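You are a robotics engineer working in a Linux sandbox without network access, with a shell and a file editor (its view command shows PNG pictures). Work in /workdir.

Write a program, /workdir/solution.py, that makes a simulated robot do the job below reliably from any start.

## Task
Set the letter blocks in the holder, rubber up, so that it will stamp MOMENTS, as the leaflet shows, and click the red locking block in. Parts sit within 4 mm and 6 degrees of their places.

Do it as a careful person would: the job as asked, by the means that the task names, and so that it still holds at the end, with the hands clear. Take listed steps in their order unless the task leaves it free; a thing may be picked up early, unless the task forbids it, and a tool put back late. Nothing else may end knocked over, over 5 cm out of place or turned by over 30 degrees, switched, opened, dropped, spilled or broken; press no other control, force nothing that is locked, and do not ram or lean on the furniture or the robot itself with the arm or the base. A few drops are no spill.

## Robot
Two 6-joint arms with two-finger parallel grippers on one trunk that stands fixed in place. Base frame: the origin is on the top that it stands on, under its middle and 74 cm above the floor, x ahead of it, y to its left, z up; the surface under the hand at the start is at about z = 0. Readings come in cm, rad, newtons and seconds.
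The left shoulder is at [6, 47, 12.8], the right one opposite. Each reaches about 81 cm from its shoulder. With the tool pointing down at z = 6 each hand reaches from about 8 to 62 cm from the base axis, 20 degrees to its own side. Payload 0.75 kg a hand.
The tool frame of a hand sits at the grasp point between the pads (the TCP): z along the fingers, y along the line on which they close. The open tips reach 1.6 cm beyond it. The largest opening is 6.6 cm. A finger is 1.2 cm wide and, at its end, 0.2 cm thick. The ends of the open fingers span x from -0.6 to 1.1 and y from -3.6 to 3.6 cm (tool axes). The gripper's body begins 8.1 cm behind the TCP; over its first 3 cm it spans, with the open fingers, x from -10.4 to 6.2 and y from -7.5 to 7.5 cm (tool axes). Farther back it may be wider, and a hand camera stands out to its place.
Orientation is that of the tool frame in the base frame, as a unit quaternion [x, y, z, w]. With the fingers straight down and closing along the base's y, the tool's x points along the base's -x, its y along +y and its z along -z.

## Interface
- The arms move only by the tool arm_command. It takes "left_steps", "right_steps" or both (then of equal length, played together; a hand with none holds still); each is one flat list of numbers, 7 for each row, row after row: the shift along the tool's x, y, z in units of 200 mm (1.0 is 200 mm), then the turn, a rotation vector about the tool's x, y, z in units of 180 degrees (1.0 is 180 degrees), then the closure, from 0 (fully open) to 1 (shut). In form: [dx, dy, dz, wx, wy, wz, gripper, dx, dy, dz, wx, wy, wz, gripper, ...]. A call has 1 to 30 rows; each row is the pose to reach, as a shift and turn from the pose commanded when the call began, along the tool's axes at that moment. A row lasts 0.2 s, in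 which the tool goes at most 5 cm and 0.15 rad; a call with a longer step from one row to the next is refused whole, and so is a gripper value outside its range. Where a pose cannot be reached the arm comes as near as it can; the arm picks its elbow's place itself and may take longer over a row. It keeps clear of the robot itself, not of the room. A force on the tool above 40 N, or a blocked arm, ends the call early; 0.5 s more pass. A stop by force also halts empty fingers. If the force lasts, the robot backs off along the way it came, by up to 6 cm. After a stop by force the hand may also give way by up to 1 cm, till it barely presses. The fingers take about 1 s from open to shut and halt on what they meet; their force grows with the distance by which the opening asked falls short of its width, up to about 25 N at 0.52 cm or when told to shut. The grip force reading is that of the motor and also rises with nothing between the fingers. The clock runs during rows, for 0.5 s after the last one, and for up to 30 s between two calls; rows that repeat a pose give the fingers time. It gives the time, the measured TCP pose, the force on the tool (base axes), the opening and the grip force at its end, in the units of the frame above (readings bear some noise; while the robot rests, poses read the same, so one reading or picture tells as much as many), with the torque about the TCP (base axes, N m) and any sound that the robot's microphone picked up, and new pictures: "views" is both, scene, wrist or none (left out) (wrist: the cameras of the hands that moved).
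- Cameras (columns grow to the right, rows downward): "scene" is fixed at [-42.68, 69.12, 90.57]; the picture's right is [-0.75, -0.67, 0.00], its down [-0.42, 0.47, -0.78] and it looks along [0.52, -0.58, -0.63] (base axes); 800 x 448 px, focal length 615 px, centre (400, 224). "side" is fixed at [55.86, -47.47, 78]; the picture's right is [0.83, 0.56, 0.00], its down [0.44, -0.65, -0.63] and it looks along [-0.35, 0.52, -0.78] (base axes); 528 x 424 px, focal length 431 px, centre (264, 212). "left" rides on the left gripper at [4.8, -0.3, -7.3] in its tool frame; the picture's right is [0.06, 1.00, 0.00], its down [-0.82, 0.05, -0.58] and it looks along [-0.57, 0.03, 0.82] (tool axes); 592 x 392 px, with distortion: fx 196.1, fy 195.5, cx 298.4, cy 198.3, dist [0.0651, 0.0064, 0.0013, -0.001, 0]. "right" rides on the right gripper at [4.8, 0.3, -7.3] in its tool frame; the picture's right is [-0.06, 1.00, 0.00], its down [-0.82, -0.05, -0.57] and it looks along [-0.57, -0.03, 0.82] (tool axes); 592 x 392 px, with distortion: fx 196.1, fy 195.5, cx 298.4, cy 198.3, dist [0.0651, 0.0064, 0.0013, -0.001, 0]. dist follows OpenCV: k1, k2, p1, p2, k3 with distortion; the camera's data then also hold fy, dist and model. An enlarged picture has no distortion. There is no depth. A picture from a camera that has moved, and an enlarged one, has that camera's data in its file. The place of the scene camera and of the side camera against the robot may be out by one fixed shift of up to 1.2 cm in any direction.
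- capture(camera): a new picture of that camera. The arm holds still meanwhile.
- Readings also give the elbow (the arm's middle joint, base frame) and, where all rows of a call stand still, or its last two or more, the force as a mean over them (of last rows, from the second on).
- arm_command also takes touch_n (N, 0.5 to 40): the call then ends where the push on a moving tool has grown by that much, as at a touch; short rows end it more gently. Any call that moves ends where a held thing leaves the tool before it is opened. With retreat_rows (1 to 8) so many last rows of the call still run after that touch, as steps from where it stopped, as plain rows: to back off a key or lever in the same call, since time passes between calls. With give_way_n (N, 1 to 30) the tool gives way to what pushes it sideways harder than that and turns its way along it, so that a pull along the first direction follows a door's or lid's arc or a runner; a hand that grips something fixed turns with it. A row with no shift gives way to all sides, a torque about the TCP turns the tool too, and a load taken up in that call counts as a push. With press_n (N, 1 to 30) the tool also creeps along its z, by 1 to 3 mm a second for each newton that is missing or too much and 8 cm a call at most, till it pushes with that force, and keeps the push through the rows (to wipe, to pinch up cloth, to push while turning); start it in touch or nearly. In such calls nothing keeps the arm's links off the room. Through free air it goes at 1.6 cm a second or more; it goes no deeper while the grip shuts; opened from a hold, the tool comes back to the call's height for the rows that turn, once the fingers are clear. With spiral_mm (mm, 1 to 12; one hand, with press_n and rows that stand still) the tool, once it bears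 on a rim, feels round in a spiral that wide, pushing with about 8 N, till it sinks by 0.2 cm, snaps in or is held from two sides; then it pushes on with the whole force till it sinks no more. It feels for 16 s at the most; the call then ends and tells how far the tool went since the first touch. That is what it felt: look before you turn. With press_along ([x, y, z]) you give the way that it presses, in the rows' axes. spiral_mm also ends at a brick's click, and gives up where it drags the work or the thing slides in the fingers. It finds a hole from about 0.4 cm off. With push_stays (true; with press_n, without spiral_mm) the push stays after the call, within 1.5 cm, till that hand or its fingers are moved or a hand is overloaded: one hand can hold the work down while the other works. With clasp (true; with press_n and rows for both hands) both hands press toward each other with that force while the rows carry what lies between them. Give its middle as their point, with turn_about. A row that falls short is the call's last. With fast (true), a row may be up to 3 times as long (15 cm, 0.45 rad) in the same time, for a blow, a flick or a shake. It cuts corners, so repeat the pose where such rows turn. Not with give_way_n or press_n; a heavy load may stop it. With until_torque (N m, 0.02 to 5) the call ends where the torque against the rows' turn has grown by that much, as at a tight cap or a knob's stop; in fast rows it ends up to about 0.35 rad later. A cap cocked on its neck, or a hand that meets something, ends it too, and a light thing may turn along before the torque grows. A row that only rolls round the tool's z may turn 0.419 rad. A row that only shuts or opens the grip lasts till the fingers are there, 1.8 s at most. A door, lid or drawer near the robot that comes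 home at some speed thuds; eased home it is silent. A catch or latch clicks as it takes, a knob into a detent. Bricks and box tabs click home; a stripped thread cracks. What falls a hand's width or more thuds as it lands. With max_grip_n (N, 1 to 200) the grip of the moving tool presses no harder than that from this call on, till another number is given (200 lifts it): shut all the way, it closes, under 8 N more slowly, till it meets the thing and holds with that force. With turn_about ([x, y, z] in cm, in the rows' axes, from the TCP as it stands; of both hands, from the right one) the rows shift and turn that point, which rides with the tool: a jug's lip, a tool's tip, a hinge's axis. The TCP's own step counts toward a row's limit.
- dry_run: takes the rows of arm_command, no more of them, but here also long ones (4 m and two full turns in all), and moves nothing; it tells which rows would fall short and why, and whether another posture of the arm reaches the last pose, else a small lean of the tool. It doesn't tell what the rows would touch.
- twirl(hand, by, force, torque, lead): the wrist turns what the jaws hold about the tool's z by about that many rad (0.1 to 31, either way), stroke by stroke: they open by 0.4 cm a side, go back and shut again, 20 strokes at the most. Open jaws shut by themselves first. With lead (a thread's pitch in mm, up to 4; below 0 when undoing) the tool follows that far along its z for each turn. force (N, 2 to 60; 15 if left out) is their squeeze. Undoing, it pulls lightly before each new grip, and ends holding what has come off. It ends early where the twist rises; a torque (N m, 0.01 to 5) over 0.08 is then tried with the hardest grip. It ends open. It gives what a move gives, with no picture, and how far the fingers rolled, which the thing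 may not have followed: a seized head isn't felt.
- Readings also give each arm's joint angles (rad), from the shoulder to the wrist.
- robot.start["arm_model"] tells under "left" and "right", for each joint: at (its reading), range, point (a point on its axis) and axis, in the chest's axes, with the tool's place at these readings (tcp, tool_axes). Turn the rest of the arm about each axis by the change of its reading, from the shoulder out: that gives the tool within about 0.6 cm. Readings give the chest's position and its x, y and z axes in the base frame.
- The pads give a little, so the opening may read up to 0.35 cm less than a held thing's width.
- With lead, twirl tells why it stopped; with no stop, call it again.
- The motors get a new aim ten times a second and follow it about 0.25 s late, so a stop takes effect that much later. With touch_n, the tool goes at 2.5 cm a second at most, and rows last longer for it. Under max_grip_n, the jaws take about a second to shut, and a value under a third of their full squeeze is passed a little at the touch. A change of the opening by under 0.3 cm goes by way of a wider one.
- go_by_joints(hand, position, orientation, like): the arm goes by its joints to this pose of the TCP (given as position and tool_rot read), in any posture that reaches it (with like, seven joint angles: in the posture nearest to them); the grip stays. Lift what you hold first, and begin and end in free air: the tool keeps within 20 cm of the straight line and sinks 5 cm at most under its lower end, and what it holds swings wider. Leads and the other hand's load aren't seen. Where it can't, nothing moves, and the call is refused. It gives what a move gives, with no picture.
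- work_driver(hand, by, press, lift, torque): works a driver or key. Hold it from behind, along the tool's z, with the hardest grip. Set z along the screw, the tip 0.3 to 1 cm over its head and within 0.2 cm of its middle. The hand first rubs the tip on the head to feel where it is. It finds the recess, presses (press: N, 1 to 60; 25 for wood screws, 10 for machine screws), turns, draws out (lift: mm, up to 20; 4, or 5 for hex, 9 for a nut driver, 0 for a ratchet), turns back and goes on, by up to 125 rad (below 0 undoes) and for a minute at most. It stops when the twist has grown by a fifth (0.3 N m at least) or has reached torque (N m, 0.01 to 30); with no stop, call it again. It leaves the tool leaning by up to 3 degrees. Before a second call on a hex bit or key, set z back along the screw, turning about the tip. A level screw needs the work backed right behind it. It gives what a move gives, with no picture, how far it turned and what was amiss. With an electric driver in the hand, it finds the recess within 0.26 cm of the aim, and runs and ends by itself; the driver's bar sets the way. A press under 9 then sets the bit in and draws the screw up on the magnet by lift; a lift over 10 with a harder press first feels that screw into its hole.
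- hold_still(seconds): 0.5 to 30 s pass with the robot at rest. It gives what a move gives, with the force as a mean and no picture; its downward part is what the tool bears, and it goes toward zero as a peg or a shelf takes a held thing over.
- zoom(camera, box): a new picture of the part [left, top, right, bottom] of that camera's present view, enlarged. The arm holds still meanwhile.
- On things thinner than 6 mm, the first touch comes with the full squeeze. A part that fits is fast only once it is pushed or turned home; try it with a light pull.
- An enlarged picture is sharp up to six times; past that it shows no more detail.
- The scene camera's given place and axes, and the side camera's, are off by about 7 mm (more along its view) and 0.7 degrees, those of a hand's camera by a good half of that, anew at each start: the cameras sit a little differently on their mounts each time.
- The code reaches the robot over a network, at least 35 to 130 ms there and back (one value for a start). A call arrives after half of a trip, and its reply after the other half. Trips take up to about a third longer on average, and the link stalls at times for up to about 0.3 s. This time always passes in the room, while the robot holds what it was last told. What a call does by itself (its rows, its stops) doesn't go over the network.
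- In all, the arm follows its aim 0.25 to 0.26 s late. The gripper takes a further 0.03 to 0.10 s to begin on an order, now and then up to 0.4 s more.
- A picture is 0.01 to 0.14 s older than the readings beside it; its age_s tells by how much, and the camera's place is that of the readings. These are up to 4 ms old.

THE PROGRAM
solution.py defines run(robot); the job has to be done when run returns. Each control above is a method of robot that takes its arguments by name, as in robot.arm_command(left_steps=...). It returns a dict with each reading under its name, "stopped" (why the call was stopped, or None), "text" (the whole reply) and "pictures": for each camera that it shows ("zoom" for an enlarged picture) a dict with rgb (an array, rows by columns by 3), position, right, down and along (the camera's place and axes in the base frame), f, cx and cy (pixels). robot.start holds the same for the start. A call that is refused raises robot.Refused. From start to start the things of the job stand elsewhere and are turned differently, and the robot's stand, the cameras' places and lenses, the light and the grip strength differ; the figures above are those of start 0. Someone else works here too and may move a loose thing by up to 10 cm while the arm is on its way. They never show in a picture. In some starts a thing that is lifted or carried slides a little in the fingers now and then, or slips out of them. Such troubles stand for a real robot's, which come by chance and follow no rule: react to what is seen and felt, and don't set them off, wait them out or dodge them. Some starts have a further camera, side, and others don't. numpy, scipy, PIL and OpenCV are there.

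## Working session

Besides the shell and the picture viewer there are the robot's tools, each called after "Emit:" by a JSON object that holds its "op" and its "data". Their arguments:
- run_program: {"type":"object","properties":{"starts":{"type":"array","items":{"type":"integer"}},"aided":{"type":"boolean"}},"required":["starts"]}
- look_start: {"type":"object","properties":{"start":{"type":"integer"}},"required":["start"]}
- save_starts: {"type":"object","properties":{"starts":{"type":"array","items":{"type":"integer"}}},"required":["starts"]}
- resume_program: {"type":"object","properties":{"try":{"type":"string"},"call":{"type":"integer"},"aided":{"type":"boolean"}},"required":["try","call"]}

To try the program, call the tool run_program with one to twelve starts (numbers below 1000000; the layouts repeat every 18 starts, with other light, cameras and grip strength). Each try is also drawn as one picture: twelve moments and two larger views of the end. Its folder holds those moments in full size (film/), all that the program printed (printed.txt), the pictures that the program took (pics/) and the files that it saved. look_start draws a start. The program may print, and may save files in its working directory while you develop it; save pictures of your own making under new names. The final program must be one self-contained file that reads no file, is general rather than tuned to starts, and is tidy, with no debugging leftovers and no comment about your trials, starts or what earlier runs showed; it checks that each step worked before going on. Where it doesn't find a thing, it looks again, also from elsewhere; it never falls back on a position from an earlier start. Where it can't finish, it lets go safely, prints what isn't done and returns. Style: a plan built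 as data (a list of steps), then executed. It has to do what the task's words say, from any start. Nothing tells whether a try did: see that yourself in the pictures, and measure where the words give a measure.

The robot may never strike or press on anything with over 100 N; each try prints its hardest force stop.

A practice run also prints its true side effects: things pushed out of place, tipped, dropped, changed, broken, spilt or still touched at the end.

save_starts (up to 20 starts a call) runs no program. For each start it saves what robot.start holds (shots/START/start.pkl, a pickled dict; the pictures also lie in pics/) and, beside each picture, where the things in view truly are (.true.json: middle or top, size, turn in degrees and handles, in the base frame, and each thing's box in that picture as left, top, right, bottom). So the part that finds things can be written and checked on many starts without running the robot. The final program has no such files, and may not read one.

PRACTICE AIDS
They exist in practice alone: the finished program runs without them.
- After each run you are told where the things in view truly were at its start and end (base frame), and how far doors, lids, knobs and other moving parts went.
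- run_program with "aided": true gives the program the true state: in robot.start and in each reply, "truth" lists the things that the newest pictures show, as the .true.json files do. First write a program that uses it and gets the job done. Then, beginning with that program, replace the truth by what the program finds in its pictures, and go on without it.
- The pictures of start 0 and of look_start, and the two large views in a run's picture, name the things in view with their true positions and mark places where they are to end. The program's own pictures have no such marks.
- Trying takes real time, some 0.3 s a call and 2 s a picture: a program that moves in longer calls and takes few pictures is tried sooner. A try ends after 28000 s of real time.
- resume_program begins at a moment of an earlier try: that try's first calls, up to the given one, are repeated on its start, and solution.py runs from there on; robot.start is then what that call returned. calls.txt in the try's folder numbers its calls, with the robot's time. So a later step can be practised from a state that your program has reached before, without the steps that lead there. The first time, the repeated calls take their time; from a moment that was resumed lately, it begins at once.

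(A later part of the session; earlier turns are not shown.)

```bash
cd /workdir/dev; sed -n 346,362p /workdir/solution.py; echo ......; sed -n 620,1070p /workdir/solution.py
```

```text
    edges = edges.where(np.flatnonzero(np.diff(np.r_[-3, 0, np.cumsum(hops)] // 2.5)[:len(edges.points)]))
    points = apply(pose, edges.points)
    pixels = picture.project(points)
    lens = np.stack([picture.project(points + 0.01 * axis) - pixels for axis in np.eye(3)], axis=2) / 0.01
    normals = unit(np.einsum("nij,nj->ni", lens, edges.along @ pose[:3, :3].T))[:, ::-1] * (-1, 1)
    slope = np.einsum("ni,nij->nj", normals, lens)
    facing = np.where(np.sum(slope * (edges.outward @ pose[:3, :3].T), axis=1) < 0, -1, 1)[:, None]
    slope = slope * facing
    return pixels, normals * facing, edges.inside, np.hstack([slope, np.cross(points - pose[:3, 3], slope)])


def fit_edges(picture, model, pose, spread):
    """Fit a model's pose to a picture. spread is the first guess's standard deviation (6 values) or covariance."""
    covariance = np.diag(np.square(spread)) if np.ndim(spread) == 1 else spread
    root, prior = np.linalg.cholesky(covariance), np.linalg.inv(covariance)
    guess, information = pose, None
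    for stage in ("search", "scan", "polish"):
......
        return best / (3 * self.fineness) ** 2, make_pose(rotation, self.eye + ray * (self.place - self.eye)[2] / ray[2])

    def best(self, kind, lie, step):
        return max((self.match(kind, turn(yaw * DEG * Z) @ lie) for yaw in range(0, 360, step)), key=lambda one: one[0])

    def glance(self, kind):
        """The best match for a block that shows its letter or, counting for less, no letter."""
        merit, pose = self.best(kind, LIES[-1], 30)
        return max(self.best(kind, LIES[0], 18), (merit - PLAINNESS, pose), key=lambda one: one[0])

    def improve(self, kind, match):
        """Tip and turn a match while that makes it better."""
        for angle in (12, 12, 6, 4):
            for axis in (X, -X, Y, -Y, Z, -Z):
                match = max(match, self.match(kind, turn(angle * DEG * axis) @ match[1][:3, :3]), key=lambda one: one[0])
        return match


class Spot:
    """A place with a loose thing: for each kind of block that it may be, how well that matches, and its pose."""

    def __init__(self, guesses):
        self.guesses = guesses

    @property
    def best(self):
        kind = max(self.guesses, key=lambda kind: self.guesses[kind][0])
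        return kind, *self.guesses[kind]


def novelty(picture, points, holder):
    """For level points: how unlike the ground behind them they look in a picture, and how far to trust that."""
    rgb, seen, ray = picture.sample(picture.project(points)), picture.sees(points), points - picture.eye
    behind = points + ray * ((BOARD_TOP - points[..., 2]) / ray[..., 2])[..., None]
    off_board = (np.abs(apply(invert(holder), behind)[..., :2] - BOARD_MIDDLE) - BOARD).max(axis=-1)
    known = np.maximum(ground_likeness(rgb, seen, 30, ["board"]) * (off_board < 1),
                       ground_likeness(rgb, seen, 30, ["table"]) * (off_board > -1))
    known[box_hides(picture.eye, behind, holder @ make_pose(position=RIM / 2 * Z), np.r_[HOLDER + 0.3, RIM / 2])] = 1
    clear = cv2.blur(np.float32(seen), (9, 9)) ** 2 * seen * np.clip(-unit(ray)[..., 2] - 0.5, 0, 1)
    return 1 - known, clear / np.sum(ray ** 2, axis=-1)


def spot_blocks(pictures, holder, allowed):
    """The spots that wide pictures show where allowed(points) holds, and on the holder."""
    points = lattice(np.arange(-10, 62, 1 / 3), np.arange(-56, 56, 1 / 3), 2.2)[:, :, 0]
    novel, weights = map(np.array, zip(*(novelty(picture, points, holder) for picture in pictures)))
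    novel = np.float32(np.sum(novel * weights, axis=0) / (weights.sum(axis=0) + 1e-6))
    strength = (cv2.GaussianBlur(novel, (0, 0), 2.4) - cv2.GaussianBlur(novel, (0, 0), 7.5) / 2) * allowed(points)
    peaks = (strength >= cv2.dilate(strength, np.ones((9, 9)))) & (strength > 0.12)
    cells = []
    for cell in sorted(zip(*np.nonzero(peaks | (strength > 0.3))), key=lambda cell: -strength[cell]):
        if all(math.dist(cell, other) > 7 for other in cells):
            cells.append(cell)
    for place in apply(holder, lattice(np.arange(-10, 10.1, 2.5), 0, 2.2).reshape(-1, 3)):
        cells.append(np.unravel_index(np.linalg.norm(points - place, axis=-1).argmin(), strength.shape))
    spots = []
    for cell in cells:
        views = weights[:, cell[0], cell[1]].copy()
        views[np.argsort(-views)[2:]] = 0
        patches = {Patch(picture, points[cell], 1.5): view / views.sum() for picture, view in zip(pictures, views) if view}
        guesses = {}
        for kind in KINDS.values():
            if any(patch.suggests(kind) for patch in patches):
                matches = [(share, *patch.glance(kind)) for patch, share in patches.items()]
                merit, pose = sum(share * merit for share, merit, _ in matches), max(matches, key=lambda one: one[:2])[2]
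                guesses[kind] = merit - LOOKALIKE * on_holder(holder, pose), pose
        if guesses:
            spots.append(Spot(guesses))
    kept = []
    for spot in sorted(spots, key=lambda spot: -spot.best[1]):
        if all(length((spot.best[2] - other.best[2])[:2, 3]) > 1.8 for other in kept):
            kept.append(spot)
    return kept


def top_face(pose):
    return FACES[np.argmax(FACES @ pose[2, :3])]


def tilt_of(pose):
    """The angle by which a block is off lying flat on a face."""
    return math.acos(min(np.abs(pose[2, :3]).max(), 1))


def facing(picture, pose, normal):
    """How squarely a picture sees the face of a block that has this normal."""
    return unit(picture.eye - pose[:3, 3] - 1.3 * normal) @ normal


def rib_strength(picture, pose):
    """How strongly the face that the pose of a locking block turns to +z shows stripes half a cm apart."""
    ys = np.arange(-1.25, 1.25, 0.025)
    points = apply(pose, lattice(np.linspace(-0.55, 0.55, 23), ys, KINDS["red"].half[2])[:, :, 0])
    shade = np.log(picture.sample(picture.project(points))[..., 0] + 8).mean(axis=0)
    waves = np.abs(np.fft.rfft(shade - np.polyval(np.polyfit(ys, shade, 3), ys))) / len(ys)
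    return float(np.mean(waves[[5, 10, 15]]) / (np.median(waves[2:20]) + 0.001))


def refit(picture, kind, pose, spread):
    """Fit a block closely, starting from a pose near its own."""
    fit = fit_edges(picture, kind.edges, pose, spread)
    fit = fit_edges(picture, kind.edges, fit.pose, np.array(spread) * 0.4 ** np.ndim(spread))
    fit.kind, fit.merit = kind, Patch(picture, fit.pose[:3, 3], 0.1, 16).match(kind, fit.pose[:3, :3])[0]
    return fit


def recognise(picture, wanted, place, slack):
    """Fits of the block that rests near a place in a close picture, of the wanted kind or another; the best first."""
    patch = Patch(picture, place, slack)
    rough = [(kind, patch.best(kind, lie, 10)) for kind in KINDS.values() if kind is wanted or patch.suggests(kind)
             for lie in (LIES if kind is wanted else LIES[:2])]
    rough += [(kind, patch.improve(kind, match)) for kind, match in rough if kind is wanted or match[0] > 0.3]
    rough.sort(key=lambda one: -one[1][0])
    fits = []
    for kind, (merit, pose) in rough:
        if merit > max(rough[0][1][0] - 0.4, 0.2):
            tipping = 0.1 if tilt_of(pose) > DEG else 0.015
            fits += [refit(picture, kind, pose @ twin, [0.25, 0.25, 0.4, tipping, tipping, 0.07])
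                     for twin in [np.eye(4), *NEAR_TWINS.get(kind.name, [])]]
    return sorted((fit for fit in fits if fit.merit > 0.4 and fit.support > 0.3),
                  key=lambda fit: 0.1 * (tilt_of(fit.pose) > 4 * DEG) - fit.score)


def read_marks(picture, fits, plain):
    """The fit that best suits the faces known to be plain, whose normals it adds to, and whether its mark is in view."""
    if fits[0].kind.name == "red":
        fits = [replace(fit, pose=fit.pose @ twin) for fit in fits[:1] for twin in (np.eye(4), OVERTURN)]
        fits.sort(key=lambda fit: -facing(picture, fit.pose, fit.pose[:3, 2]))
    best = fits[0]
    if facing(picture, best.pose, best.pose[:3, 2]) > 0.3 and (best.kind.letter or rib_strength(picture, best.pose) > 1.5):
        return best, True
    plain += [face for face in FACES @ best.pose[:3, :3].T if facing(picture, best.pose, face) > 0.35]
    return next((fit for fit in fits if all(fit.pose[:3, 2] @ face < 0.7 for face in plain)), best), False


# ---------------------------------------------------------------- moving an arm

STIFFNESS = np.array([20000, 39000, 33000, 8000, 7000, 5000])  # N cm / rad


class Setback(Exception):
    """A step did not work out; it may be tried again."""


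class NoWay(Setback):
    """A move could not be planned; nothing has moved."""


class Slack:
    """Learns how far each soft joint rests from its command: a sag, less a friction band against its motion."""

    def __init__(self):
        self.state = np.column_stack([np.zeros(6), [0.003, 0.011, 0.008, 0.002, 0.004, 0.003]])
        self.state[1, 0] = 0.01
        self.doubt = np.array([np.diag([sag, band]) ** 2 for sag, band in
                               zip((0.003, 0.012, 0.006, 0.003, 0.003, 0.003), 0.3 * self.state[:, 1])])

    def command(self, joints, way):
        return joints - self.state[:, 0] + way * self.state[:, 1]

    def learn(self, lag, way, travel):
        self.doubt[:, 0, 0] += (0.0004 + 0.006 * min(travel, 0.5)) ** 2
        self.doubt[:, 1, 1] += 0.0002 ** 2
        for joint in np.flatnonzero(way):
            slope = np.array([1, -way[joint]])
            spread = self.doubt[joint] @ slope
            gain = spread / (slope @ spread + 0.0015 ** 2)
            self.state[joint] += gain * (lag[joint] - slope @ self.state[joint])
            self.doubt[joint] -= np.outer(gain, spread)
        self.state[:, 1] = np.clip(self.state[:, 1], 0, 0.02)


class Arm:
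    """One arm with its hand and camera. Its poses are true ones: the readings corrected by the calibration."""

    def __init__(self, robot, name, sounds):
        self.robot, self.name, self.side, self.sounds = robot, name, 1 if name == "left" else -1, sounds
        self.linkage = Linkage(robot.start["arm_model"][name], np.array(robot.start["chest position"]))
        self.errors = np.zeros(12)
        self.slack, self.balance, self.closure = Slack(), np.ones(3), 0.0
        self.take_readings(robot.start)
        self.lens = Picture(robot.start["pictures"][name])
        self.given_mount = invert(self.read_pose) @ self.lens.given
        self.command, self.synced, self.stops = self.read_pose, False, []

    def call(self, control, **arguments):
        try:
            reply = getattr(self.robot, control)(**arguments)
        except self.robot.Refused as refusal:
            raise Setback(f"{control} was refused: {refusal}") from refusal
        self.sounds.append(str(reply.get("heard", "")))
        return reply

    def take_readings(self, reply):
        self.read_pose = make_pose(Rotation.from_quat(reply[self.name + "_tool_rot"]).as_matrix(), reply[self.name + "_position"])
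        self.joints = self.linkage.refine(np.delete(reply[self.name + "_joint angles"], 2), self.read_pose)
        self.gap, self.force = reply[self.name + "_finger_gap"], np.array(reply[self.name + "_wrist_force"])

    @property
    def true_joints(self):
        return self.joints + self.errors[:6]

    @property
    def pose(self):
        return self.linkage.forward(self.true_joints)

    @property
    def mount(self):
        return nudged(self.given_mount, self.errors[6:])

    def camera(self, joints, errors):
        return self.linkage.forward(joints + errors[:6]) @ nudged(self.given_mount, errors[6:])

    def line(self, start, pose, step):
        """True joint angles along a straight line from the joint angles start to a pose, or None."""
        end = self.linkage.solve(pose)
        if end is None:
            return None
        first = self.linkage.forward(start)
        turned = max(np.abs(end - start)[3:].max(), length(difference(pose, first)[3:]))
        count = math.ceil(max(length(pose[:3, 3] - first[:3, 3]) / step, turned / min(0.11, 0.06 * step), 1e-6))
        path = []
        for share in np.arange(1, count + 1) / count:
            rotation = self.linkage.forward(start + share * (end - start))[:3, :3]
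            path.append(self.linkage.solve(make_pose(rotation, first[:3, 3] + share * (pose[:3, 3] - first[:3, 3]))))
            if path[-1] is None:
                return None
        return path

    def rows(self, commands):
        rows = []
        for pose in commands:
            step = invert(self.command) @ pose
            rows += [*step[:3, 3] / 20, *turn_vector(step[:3, :3]) / math.pi, self.closure]
        return {self.name + "_steps": [float(value) for value in rows]}

    def send(self, poses):
        """Run these commanded poses, with rows put in between where a step is too long."""
        commands, last = [], self.command
        for pose in poses:
            step = difference(pose, last)
            count = math.ceil(max(length(step[:3]) / 4.8, length(step[3:]) / 0.145, 1e-6))
            commands += [nudged(last, step * (index + 1) / count) for index in range(count)]
            last = pose
        for first in range(0, len(commands), 30):
            reply = self.call("arm_command", **self.rows(commands[first:first + 30]))
            self.take_readings(reply)
            self.command = commands[first:first + 30][-1]
            if reply["stopped"] or "out of reach" in reply["text"]:
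                self.command, self.synced = self.read_pose, False
                if "left the tool" not in reply["text"]:
                    self.stops.append(self.true_joints)
                raise Setback(f"the {self.name} arm was stopped: {reply['stopped'] or 'out of reach'}")

    def was_stopped_near(self, path):
        """Whether the arm has been stopped before in about one of these postures."""
        return any(np.abs(np.array(path) - stop).max(axis=1).min() < 0.2 for stop in self.stops)

    def sync(self):
        """Make the commanded pose known by commanding the present joint angles; only in free air."""
        pose = self.linkage.forward(self.slack.command(self.joints, 0))
        self.synced = True
        self.take_readings(self.call("go_by_joints", hand=self.name, position=pose[:3, 3].tolist(),
                                     orientation=Rotation.from_matrix(pose[:3, :3]).as_quat().tolist(),
                                     like=np.insert(self.joints, 2, 0).tolist()))
        self.command = pose

    def follow(self, path, touching=False, push=(0, 0, 0)):
        """Go along true joint angles, making up for sag and friction; push is a force to end with."""
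        path = np.array(path) - self.errors[:6]
        start, anchor, way, commands = self.joints, self.joints, np.zeros(6), []
        extra = self.linkage.torques(path[-1], push) / STIFFNESS
        for index, joints in enumerate(path):
            moved = np.abs(joints - anchor) > 0.0006
            way, anchor = np.where(moved, np.sign(joints - anchor), way), np.where(moved, joints, anchor)
            commands.append(self.slack.command(joints, way) + extra * (index + 1) / len(path))
        eased = self.slack.command(path[-1], 0) + extra
        self.send([self.linkage.forward(joints) for joints in commands + commands[-1:] * 3 + [eased]])
        if not touching and self.synced:
            self.slack.learn(self.joints - commands[-1], way, np.abs(path[-1] - start)[:3].max())

    def path(self, poses, step):
        path = [self.true_joints]
        for pose in poses:
            leg = self.line(path[-1], pose, step)
            if leg is None:
                return None
            path += leg
        return path[1:]

    def move(self, *poses, step=3.5, **how):
        path = self.path(poses, step)
        if path is None:
            raise NoWay(f"the {self.name} arm can't reach a pose")
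        self.follow(path, **how)

    def settle(self, pose, within):
        """Close in on a nearby pose."""
        for _ in range(5):
            error = difference(pose, self.pose)
            if length(error[:2]) < within and abs(error[2]) < 2 * within and length(error[3:]) < within / 8:
                return
            self.move(pose, step=1.0)

    def grip(self, gap):
        if self.closure != 1 - gap / OPEN_GAP:
            self.closure = 1 - gap / OPEN_GAP
            self.send([self.command] * (3 + round(abs(gap - self.gap))))

    @property
    def holding(self):
        return bool(self.closure == 1 and self.gap > 1.4)

    def look(self, place=None, field=None):
        """A picture from the hand's camera; given a place, an enlarged one that shows field cm either side of it."""
        if place is None:
            data = self.call("capture", camera=self.name)["pictures"][self.name]
        else:
            lens = self.lens
            lens.pose = self.pose @ self.mount
            size = np.array([lens.width, lens.height])
            half = size / lens.height * np.clip(field * lens.scale(place), lens.height / 12, lens.height / 2)
            middle = np.clip(lens.project(place), half, size - half)
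            box = [int(round(value)) for value in (*(middle - half), *(middle + half))]
            data = self.call("zoom", camera=self.name, box=box)["pictures"]["zoom"]
        picture = Picture(data, self.balance)
        picture.arm, picture.gap = self, self.gap
        picture.joints = self.linkage.refine(self.joints, picture.given @ invert(self.given_mount))
        self.joints = picture.joints
        self.locate(picture)
        return picture

    def whiten(self, pictures):
        """Set the camera's colour balance by these pictures of the table, and correct them."""
        gains = np.float32(white_balance([picture.rgb for picture in pictures]))
        self.balance = self.balance * gains
        for picture in pictures:
            picture.rgb *= gains

    def locate(self, picture):
        """Give a picture its camera's pose by the present calibration."""
        picture.pose = self.camera(picture.joints, self.errors)
        picture.tool = picture.pose @ invert(self.mount)
        picture.fingers = finger_screen(picture, picture.tool, picture.gap)


# ---------------------------------------------------------------- calibration

class Calibration:
    """A Kalman filter for the holder's place and, for each arm, its joints' offsets and its camera's seat."""
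    HOLDER_DOUBT = [3.0, 3.0, 0.1]
    ARM_DOUBT = [0.02, 0.02, 0.02, 0.045, 0.045, 0.045, 0.4, 0.4, 0.4, 0.005, 0.005, 0.005]

    def __init__(self, arms):
        self.state = np.zeros(3 + 12 * len(arms))
        self.parts = {arm: slice(3 + 12 * index, 15 + 12 * index) for index, arm in enumerate(arms)}
        for arm, part in self.parts.items():
            arm.errors = self.state[part]
        self.loosen()

    def loosen(self):
        self.doubt = np.diag(np.square(self.HOLDER_DOUBT + self.ARM_DOUBT * len(self.parts)))

    def relax(self, shift):
        """Allow for the holder having slid by about this much, and for the joints' play."""
        self.doubt += np.diag([shift, shift, shift / 30] + ([0.002] * 6 + [0] * 6) * len(self.parts)) ** 2

    def holder(self, state=None):
        x, y, yaw = (self.state if state is None else state)[:3]
        return make_pose(turn(yaw * Z), (x, y, 0))

    def observe(self, picture, model, thing, least):
        """Fit a model that stands at thing(state), learn from it, and give the fit as the updated picture has it."""
        arm, part = picture.arm, self.parts[picture.arm]
        expected, slope = thing(self.state), np.zeros((6, len(self.state)))
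        for index in np.r_[0:3, part]:
            state = self.state + 1e-4 * (np.arange(len(self.state)) == index)
            seen = picture.pose @ invert(arm.camera(picture.joints, state[part])) @ thing(state)
            slope[:, index] = difference(seen, expected) / 1e-4
        lever = np.eye(6)
        lever[:3, 3:] = np.cross(np.eye(3), expected[:3, 3] - picture.eye).T
        spread = slope @ self.doubt @ slope.T + lever @ np.diag(np.repeat([0.07, 0.0025], 3) ** 2) @ lever.T
        fit = fit_edges(picture, model, expected, spread)
        if fit.support >= least:
            gain = self.doubt @ slope.T @ np.linalg.inv(spread)
            self.state += gain @ difference(fit.pose, expected)
            self.doubt += gain @ (np.linalg.inv(np.linalg.inv(spread) + fit.information) - spread) @ gain.T
            before = picture.pose
            arm.locate(picture)
            fit.pose = picture.pose @ invert(before) @ fit.pose
        return fit

    def observe_holder(self, picture, model=bench_edges):
        picture.arm.locate(picture)
        return self.observe(picture, model, self.holder, 0.35)

    def observe_fingers(self, picture):
        arm = picture.arm
        arm.locate(picture)
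        picture.fingers = None
        self.observe(picture, finger_edges(picture.gap),
                     lambda state: arm.linkage.forward(picture.joints + state[self.parts[arm]][:6]), 0.5)

    def start_afresh(self, pictures):
        """Find the holder without a guess, and the arms' errors with it."""
        guesses = sorted(((*find_holder(picture), picture) for picture in pictures), key=lambda guess: -guess[0])
        self.state[:3] = guesses[0][1]
        for _ in range(2):
            self.loosen()
            for picture in pictures:
                self.observe_fingers(picture)
            supports = [self.observe_holder(picture).support for _, _, picture in guesses]
        return supports


def find_holder(picture):
    """A first guess at the holder in a picture: the area it explains (cm2) and its x, y and heading."""
    xs, ys = np.arange(-8, 62, 0.5), np.arange(-52, 52, 0.5)
    points = lattice(xs, ys, 2.4)[:, :, 0]
    rgb, seen = picture.sample(picture.project(points)), picture.sees(points)
    seen &= unit(picture.eye - points)[..., 2] > 0.5
    wood, board = (np.float32((2 * likeness(name, rgb) - 1) * seen) for name in ("holder", "board"))
    best = (-np.inf, None)
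    for yaw in np.arange(-180, 0, 6) * DEG:
        local = lattice(*[np.arange(-16, 16.1, 0.5)] * 2, 0)[:, :, 0] @ turn(yaw * Z)
        beyond = (np.abs(local[..., :2]) - HOLDER).max(axis=-1)
        merit = sum(cv2.filter2D(image, -1, np.float32(stencil), borderType=cv2.BORDER_CONSTANT)
                    for image, stencil in ((wood, beyond < 0), (board, 0.5 * ((beyond > 1) & (beyond < 3)))))
        row, column = np.unravel_index(merit.argmax(), merit.shape)
        best = max(best, (merit.max() / 4, (xs[row], ys[column], yaw)), key=lambda guess: guess[0])
    return best


# ---------------------------------------------------------------- what stands on the table

ROW = ["M", "O", "M", "E", "N", "T", "S", "red"]
LOCK = ROW.index("red")
SURE = 0.35  # the match from which a spot is taken for a block

# In the holder's frame: the pose and half size of each fixed thing, and the clearance that a fingertip likes from it.
LEAFLET_FOOT = 22.9
BENCH = [(make_pose(position=(*BOARD_MIDDLE, 0)), np.r_[BOARD, BOARD_TOP], 0.4),
         (make_pose(position=(0, 0, RIM / 2)), np.r_[HOLDER, RIM / 2], 0.3),
         (make_pose(turn(-30 * DEG * X), (0, LEAFLET_FOOT, 0)) @ make_pose(position=(0, 4, 15)), np.array([29, 4, 16]), 1.3)]

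# The robot's post and arm bases: middle and radius of their feet; middle, radius, height and clearance of their parts.
FEET = [(np.zeros(2), 5.5), (np.array([6, 47]), 10.8), (np.array([6, -47]), 10.8)]
PILLARS = [(FEET[0][0], 5.5, 4.8, 0.7), (FEET[0][0], 3.5, 10.0, 0.7),
           *((middle, radius, top, 1.5) for middle, _ in FEET[1:] for radius, top in ((11.6, 8.5), (8.0, 19.0)))]
POST = make_pose(position=4 * Z), np.array([3.5, 3.5, 6])
POLE_FOOT, POLE_AXIS, POLE_RADIUS = 4.5 * Z, unit(np.array([-0.2, 0, 1])), 2.3
```

```bash
cd /workdir/dev; sed -n 1070,1400p /workdir/solution.py
```

```text
POLE_FOOT, POLE_AXIS, POLE_RADIUS = 4.5 * Z, unit(np.array([-0.2, 0, 1])), 2.3


def hand_points(gap):
    """Points on a hand in the tool's frame, and for each how much more clearance it likes than a fingertip."""
    finger = np.vstack([lattice(np.linspace(-1, 1, 3) * (0.55 + 0.35 * back), (0, 0.2 + 0.4 * back), TIP - back).reshape(-1, 3)
                        for back in (0, 0.6, 1.3, 2.2, 3.4, 5, 6.6)])
    body = [lattice((-3, 0, 3), np.linspace(-7.5, 7.5, 7), (-8.1, -11)),
            lattice((4, 6.2), (-2, 0, 2), (-6.3, -8.5, -11)),
            lattice((-5, -7.7, -10.4), (-2.3, 0, 2.3), (-8.1, -10.5, -13)),
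            lattice((-3.5, 0, 3.5), (-3.5, 0, 3.5), (-14, -17, -20, -23))]
    points = np.vstack(both_fingers(finger, gap) + [part.reshape(-1, 3) for part in body])
    return points, np.interp(-points[:, 2], (0, 8), (1, 2.5))


class Scene:
    """The holder, the blocks seated in it (by slot, in its frame) and the loose things."""

    def __init__(self, calibration):
        self.calibration, self.surveyed, self.spots, self.seated = calibration, False, [], {}

    def loose(self, but=None):
        guesses = [spot.best for spot in self.spots if spot is not but]
        return [kind.box(pose) for kind, merit, pose in guesses if merit > SURE and self.allows(pose[:3, 3], 1.6)]

    def row(self, but=None):
        holder = self.calibration.holder()
        return [KINDS[ROW[slot]].box(holder @ pose) for slot, pose in self.seated.items() if slot != but]

    def gauge(self, gap, but=None, load=None, row=True):
        """A measure of how crowded a hand is at a pose: 0 with room all round, 1 where it touches something.

        but is a spot to leave out, load the points of a held block in the tool's frame; row counts the seated blocks.
        """
        points, liking = hand_points(gap)
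        if load is not None:
            points, liking = np.vstack([points, load]), np.r_[liking, np.full(len(load), 1.5)]
        holder = self.calibration.holder()
        boxes = [(*box, 0.6) for box in self.loose(but) + (self.row() if row else [])]
        bench = [(holder @ pose, half, margin) for pose, half, margin in BENCH if self.surveyed]

        def crowding(tool):
            placed = apply(tool, points)
            aside = np.linalg.norm(np.cross(placed - POLE_FOOT, POLE_AXIS), axis=1) - POLE_RADIUS
            rooms = [placed[:, 2] / 0.4, aside / 0.8]
            rooms += [cylinder_distance(placed, middle, radius, top) / margin
                      for middle, radius, top, margin in PILLARS if length(tool[:2, 3] - middle) < 36]
            near = [box for box in boxes if tool[2, 3] < 14 and length((tool - box[0])[:3, 3]) < 18]
            rooms += [box_distance(placed, pose, half) / margin for pose, half, margin in bench + near]
            return max(0.0, 1 - float(np.min(np.array(rooms) / liking)))
        return crowding

    def allows(self, points, margin=0.6):
        """Where a loose block can lie, with its middle at least the margin from the robot."""
        local = apply(invert(self.calibration.holder()), points)
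        clear = (local[..., 1] < LEAFLET_FOOT - 1) & (points[..., 0] > -6)
        for middle, radius in FEET:
            clear &= np.linalg.norm(points[..., :2] - middle, axis=-1) > radius + margin
        return clear

    def resting_point(self, pose):
        """About where the middle of a block is that lies at this x and y: on the holder, the board or the table."""
        holder = self.calibration.holder()
        on_board = np.all(np.abs((invert(holder) @ pose)[:2, 3] - BOARD_MIDDLE) < BOARD + 1)
        return np.r_[pose[:2, 3], 3.5 if on_holder(holder, pose) else 1.9 if on_board else 1.4]

    def span(self, slot):
        """The least and the most x in the holder for the middle of a slot's block, once its neighbours are packed."""
        half = WIDTHS[ROW[slot]] / 2
        later = [pose[0, 3] + WIDTHS[ROW[other]] / 2 for other, pose in self.seated.items() if other > slot]
        return max(later, default=-CHANNEL[0]) + half, CHANNEL[0] - sum(WIDTHS[name] for name in ROW[:slot]) - half

    def landing(self, slot):
        """The x at which to lower a slot's block: a little clear of its neighbours."""
        low, high = self.span(slot)
        if slot - 1 in self.seated and slot != LOCK:
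            high = min(high, self.seated[slot - 1][0, 3] - (WIDTHS[ROW[slot - 1]] + WIDTHS[ROW[slot]]) / 2)
        return high - min(0.6, (high - low) / 2)

    def seat(self, slot):
        """Where a slot's block belongs in the holder: letters packed toward the first, the locking block at the far end."""
        kind = KINDS[ROW[slot]]
        x = self.span(slot)[0 if slot == LOCK else 1]
        return make_pose(position=(x, 0, FLOOR + kind.half[2]))


# ---------------------------------------------------------------- choosing how to move

STANDOFF = 7.0  # from how far the hand comes straight at a block
ENTRY_ROLL = 10 * DEG  # how much a block leans as it enters the channel
PLAY = 1.4  # how much wider than a block the fingers open
LAST_GAP = 0.2  # how far the last letter is drawn back from the packed row, to share out the channel's spare length


def backed(tool, distance):
    return shifted(tool, -distance * tool[:3, 2])


def in_channel(kind, x, across, height, roll):
    """A block's pose in the holder's frame, given its near lower edge: across from the near wall, and its height."""
    return make_pose(turn(roll * X), (x, across - CHANNEL[1], height)) @ make_pose(position=(0, *kind.half[1:]))


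def suits_channel(kind, grip):
    """Whether a block held so can go down to the holder's floor with the fingers above the rim."""
    tips = apply(grip, [(-0.55, 0, TIP), (0.55, 0, TIP)])
    return (abs(grip[1, 1]) > 0.97 and grip[2, 2] < -math.cos(32 * DEG) and np.abs(tips[:, 0]).min() < kind.half[0]
            and RIM - FLOOR + 0.05 < tips[:, 2].min() + kind.half[2] < 2 * kind.half[2] - 0.45)


@dataclass
class Way:
    """A way to move a block: grip is the tool's pose in the block's frame, rest where it is put down, if not seated.

    The fingers open by play wider than the block. Unless it is held squarely, its pose is only a nominal one.
    """
    cost: float
    arm: Arm
    kind: Kind
    pose: np.ndarray
    grip: np.ndarray
    play: float = PLAY
    squarely: bool = True
    rest: np.ndarray = None

    @property
    def width(self):
        return 2 * self.kind.half[np.argmax(np.abs(self.grip[:3, 1]))]

    @property
    def opening(self):
        return self.width + self.play

    @property
    def load(self):
        return apply(invert(self.grip), lattice(*[(-1, 0, 1)] * 3).reshape(-1, 3) * self.kind.half)


class Planner:
    def __init__(self, arms, scene):
        self.arms, self.scene = arms, scene

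    def strain(self, arm, poses, crowding):
        """The cost of having the tool at these poses; infinite if it can't be there."""
        postures = [arm.linkage.solve(pose, 0.4) for pose in poses]
        if any(joints is None for joints in postures) or (worst := max(map(crowding, poses))) > 0.97:
            return math.inf
        reach = length(arm.linkage.chain(postures[0])[1] - arm.linkage.shoulder)
        tight = any(arm.linkage.solve(pose, 1) is None for pose in poses)
        return 4 * worst ** 2 + 0.7 * tight + (max(reach - 45, 0) / 16) ** 2 + 3 * arm.was_stopped_near(postures)

    def route(self, arm, goal, load=None):
        """Poses that lead to the goal in straight lines without meeting anything."""
        linkage, start, end = arm.linkage, arm.true_joints, arm.linkage.solve(goal)
        if end is None:
            raise NoWay(f"the {arm.name} arm can't reach a pose")
        crowding = self.scene.gauge(arm.gap, load=load)
        options = [[goal], [shifted(arm.pose, 3 * Z), shifted(goal, 3 * Z), goal]]
        for x, y, z in ((24, 24, 12), (26, 10, 13), (28, 36, 14), (16, 18, 13), (26, 22, 20)):
            via = linkage.solve(make_pose(upright(arm.side * 90 * DEG), (x, arm.side * y, z)))
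            options.append([linkage.forward(np.r_[via[:5], joints[5]]) for joints in (start, end)] + [goal])
        usual, best = max(crowding(arm.pose), crowding(goal)), (math.inf, None)
        for poses in options:
            path = arm.path(poses, 2.0)
            if path is not None:
                worst, stopped = max(crowding(linkage.forward(joints)) for joints in path), arm.was_stopped_near(path)
                if worst < max(usual, 0.85) + 0.05:
                    best = min(best, (max(worst - usual, 0) + len(path) / 200 + stopped, poses), key=lambda one: one[0])
                if worst < usual + 0.05 and not stopped:
                    break
        if best[1] is None:
            raise NoWay(f"the {arm.name} arm has no clear way")
        return best[1]

    def views(self, place, faces, eyes):
        """Arms and tool poses to look at a place from, best first: at one of the faces, and away from earlier eyes."""
        crowding, options = self.scene.gauge(OPEN_GAP), []
        for arm, heading, pitch in itertools.product(self.arms, range(0, 360, 30), (-25, -10, 8, 25)):
            tool = backed(make_pose(upright(heading * DEG) @ turn(-pitch * DEG * Y), place), 9)
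            cost = self.strain(arm, [tool], crowding)
            if cost < math.inf:
                sight = unit((tool @ arm.mount)[:3, 3] - place)
                cost += 0.1 * abs(arm.linkage.solve(tool)[5] - arm.joints[5]) + 0.03 * max(-arm.side * place[1], 0)
                cost += sum(max(sight @ unit(eye - place) - 0.8, 0) * 6 for eye in eyes)
                cost -= 6 * max((min(sight @ face, 0.65) for face in faces), default=-abs(sight[2] - 0.87))
                options.append((cost, arm, tool))
        return [option[1:] for option in sorted(options, key=lambda option: option[0])]

    def grasps(self, kind, pose, spot, seating, play=PLAY):
        """Ways to take hold of a block: for seating by its head and foot near the top, else deep and by any two sides."""
        up, ways = pose[2, :3], []
        for axis in [1] if seating else np.flatnonzero(np.abs(up) < 0.6):
            crowding = self.scene.gauge(2 * kind.half[axis] + play, but=spot)
            for side, pitch in itertools.product((-1, 1), range(-24, 25, 6) if seating else range(-48, 43, 6)):
                closing = side * np.eye(3)[axis]
                ahead = turn(pitch * DEG * closing) @ (-Z if seating else unit(up @ closing * closing - up))
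                tip = np.array([0.4 * ahead[0], 0, 1.5 - kind.half[2] + 0.5 * abs(ahead[0])]) if seating else 0.2 * ahead
                grip = make_pose(np.column_stack([np.cross(closing, ahead), closing, ahead]), tip - TIP * ahead)
                tool = pose @ grip
                for arm in self.arms:
                    cost = self.strain(arm, [tool, backed(tool, 2), backed(tool, STANDOFF), shifted(tool, 2.5 * Z)], crowding)
                    if cost < math.inf:
                        ways.append(Way(cost + (pitch / (22 if seating else 60)) ** 2, arm, kind, pose, grip, play))
        if not ways and not seating and play == PLAY:
            return self.grasps(kind, pose, spot, seating, PLAY / 2)
        return sorted(ways, key=lambda way: way.cost)

    def seating_strain(self, arm, kind, grip, slot):
        holder, seat = self.scene.calibration.holder(), self.scene.seat(slot)
        tool = holder @ seat @ grip
        entry = [holder @ in_channel(kind, seat[0, 3] + aside, 0.2, RIM + above, ENTRY_ROLL) @ grip
                 for aside, above in ((0, 0), (-1.2, 3))]
        return self.strain(arm, [tool, backed(tool, 5), *entry], self.scene.gauge(3 + PLAY, row=False))

    def direct(self, kind, pose, spot, slot):
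        """The best way to take a block straight to its seat."""
        ways = [replace(way, cost=way.cost + self.seating_strain(way.arm, kind, way.grip, slot))
                for twin in kind.twins if pose[2, 2] > 0.8 for way in self.grasps(kind, pose @ twin, spot, True)]
        return min((way for way in ways if way.cost < math.inf), key=lambda way: way.cost, default=None)

    def resting_places(self, spot, slot):
        """Free places on the board, the handiest for the arm nearest to the slot first."""
        holder, blocks = self.scene.calibration.holder(), self.scene.loose(spot)
        seat = (holder @ self.scene.seat(slot))[:3, 3]
        shoulder = min((arm.linkage.shoulder for arm in self.arms), key=lambda point: length(point - seat))
        places = []
        for local in lattice(np.arange(-27, 28, 3), np.arange(-6, 15, 2.5), BOARD_TOP).reshape(-1, 3):
            place = apply(holder, local)
            room = min([length(pose[:2, 3] - place[:2]) - 2 for pose, _ in blocks] +
                       [box_distance(local, *BENCH[1][:2]), length(place[:2]) - 9, LEAFLET_FOOT - local[1] - 4])
            if room > 3.2:
                places.append((max(8 - room, 0) / 4 + (max(length((place - shoulder)[:2]) - 38, 0) / 14) ** 2, place))
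        return sorted(places, key=lambda one: one[0])

    def put_downs(self, way, spot, places, top):
        """Ways to go on from a grasp by putting the block down with the given face, or nearly so, on top."""
        closing, ahead = way.grip[:3, 1], way.grip[:3, 2]
        crowding = self.scene.gauge(way.opening, but=spot)
        level = math.atan2(top @ way.grip[:3, 0], -top @ ahead)
        pitch = np.clip(level, -42 * DEG, 32 * DEG)
        if abs(top @ closing) > 0.3 or abs(level - pitch) > 21 * DEG:
            return
        ways = []
        for (cost, place), heading in itertools.product(places, range(0, 360, 45)):
            rotation = upright(heading * DEG) @ turn(pitch * Y) @ way.grip[:3, :3].T
            rest = make_pose(rotation, place + np.abs(rotation[2]) @ way.kind.half * Z)
            tool = rest @ way.grip
            if way.arm.linkage.solve(tool, 0.4) is not None:
                spin = abs(way.arm.linkage.solve(tool)[5] - way.arm.true_joints[5])
                cost += way.cost + (abs(level - pitch) / (15 * DEG)) ** 2 + 0.03 * spin
                ways.append(replace(way, cost=cost, rest=rest))
        for other in sorted(ways, key=lambda other: other.cost)[:24]:
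            tool = other.rest @ way.grip
            other.cost += self.strain(way.arm, [tool, backed(tool, STANDOFF), shifted(tool, 3 * Z)], crowding)
            if other.cost < math.inf:
                yield other

    def detour(self, kind, pose, spot, slot, righting):
        """The best way to put a block down elsewhere, turned toward upright if righting, so that the next move is open."""
        now = top_face(pose)
        tops = [face for face in FACES if face[2] == now[2] + 1] if righting else [now]
        places = self.resting_places(spot, slot)
        ways = []
        for top in tops:
            found = (list(self.put_downs(way, spot, places, top)) for way in self.grasps(kind, pose, spot, False))
            ways += itertools.chain(*itertools.islice(filter(None, found), 4))
        best = None
        for way in sorted(ways, key=lambda way: way.cost)[:40]:
            if best and way.cost + 0.5 > best.cost:
                break
            lying = settled(kind, way.rest)
            onward = (self.direct(kind, lying, spot, slot) if lying[2, 2] > 0.8 else
                      way if righting else self.detour(kind, lying, spot, slot, True))
            if onward and not (best and best.cost < way.cost + onward.cost / 2):
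                best = replace(way, cost=way.cost + onward.cost / 2)
        return best

    def lift_off(self, kind, pose, spot, slot):
        """The best way to take a block off the holder however it lies there: with level fingers across the channel."""
        holder = self.scene.calibration.holder()
        x, y, z = (invert(holder) @ pose)[:3, 3]
        nominal = holder @ make_pose(position=(x, y * (abs(y) > 0.6), z if z > RIM + 2.2 else RIM + 0.6))
        places = self.resting_places(spot, slot)
        across = [way for way in self.grasps(kind, nominal, spot, False, 2 * PLAY) if abs(way.grip[1, 1]) > 0.9]
        ways = (other for way in across[:4] for other in self.put_downs(replace(way, squarely=False), spot, places, Z))
        return min(ways, key=lambda way: way.cost, default=None)

    def way_out(self, way):
        """A way to put a held block down as it is: on a free place of the board, or else where it was taken from."""
        top = top_face(way.arm.pose @ invert(way.grip))
        ways = self.put_downs(way, None, self.resting_places(None, len(ROW) // 2), top)
        return min(ways, key=lambda other: other.cost, default=replace(way, rest=way.pose))

    def choose(self, kind, pose, spot, slot):
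        """The way to bring a block to its seat or, failing that, nearer to it."""
        if on_holder(self.scene.calibration.holder(), pose):
            way = self.lift_off(kind, pose, spot, slot)
        else:
            way = self.direct(kind, pose, spot, slot) if pose[2, 2] > 0.8 else self.detour(kind, pose, spot, slot, True)
        if way is None or way.cost > 4:
            other = self.detour(kind, pose, spot, slot, False)
            way = other if other and (way is None or other.cost + 2 < way.cost) else way
        if way is None:
            raise NoWay(f"there is no way to take hold of {kind.name}")
        return way


def settled(kind, pose):
    """The pose in which a block comes to lie when let go on the board."""
    top = top_face(pose)
    righted = turn(unit(np.cross(pose[:3, :3] @ top, Z)) * tilt_of(pose)) @ pose[:3, :3]
    return make_pose(righted, (*pose[:2, 3], BOARD_TOP + np.abs(top) @ kind.half))


# ---------------------------------------------------------------- the job

# Views of the table for the left hand, mirrored for the right: x, y, z, heading and lean in degrees.
SURVEY = [(31, 41, 22, 85, -5), (31, 25, 22, 85, 5), (31, 13, 21, 70, 5), (17, 7, 22, 65, 0), (16, 29, 24, 80, 10)]
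SURVEY_CHANGES = [(4, -4, -3, -25, 10), (-4, 4, -3, 25, -10)]


class Job:
    def __init__(self, robot):
        self.sounds = []
        self.arms = [Arm(robot, name, self.sounds) for name in ("left", "right")]
        self.calibration = Calibration(self.arms)
        self.scene = Scene(self.calibration)
        self.planner = Planner(self.arms, self.scene)
        self.held, self.mistaken = None, []

    @property
```

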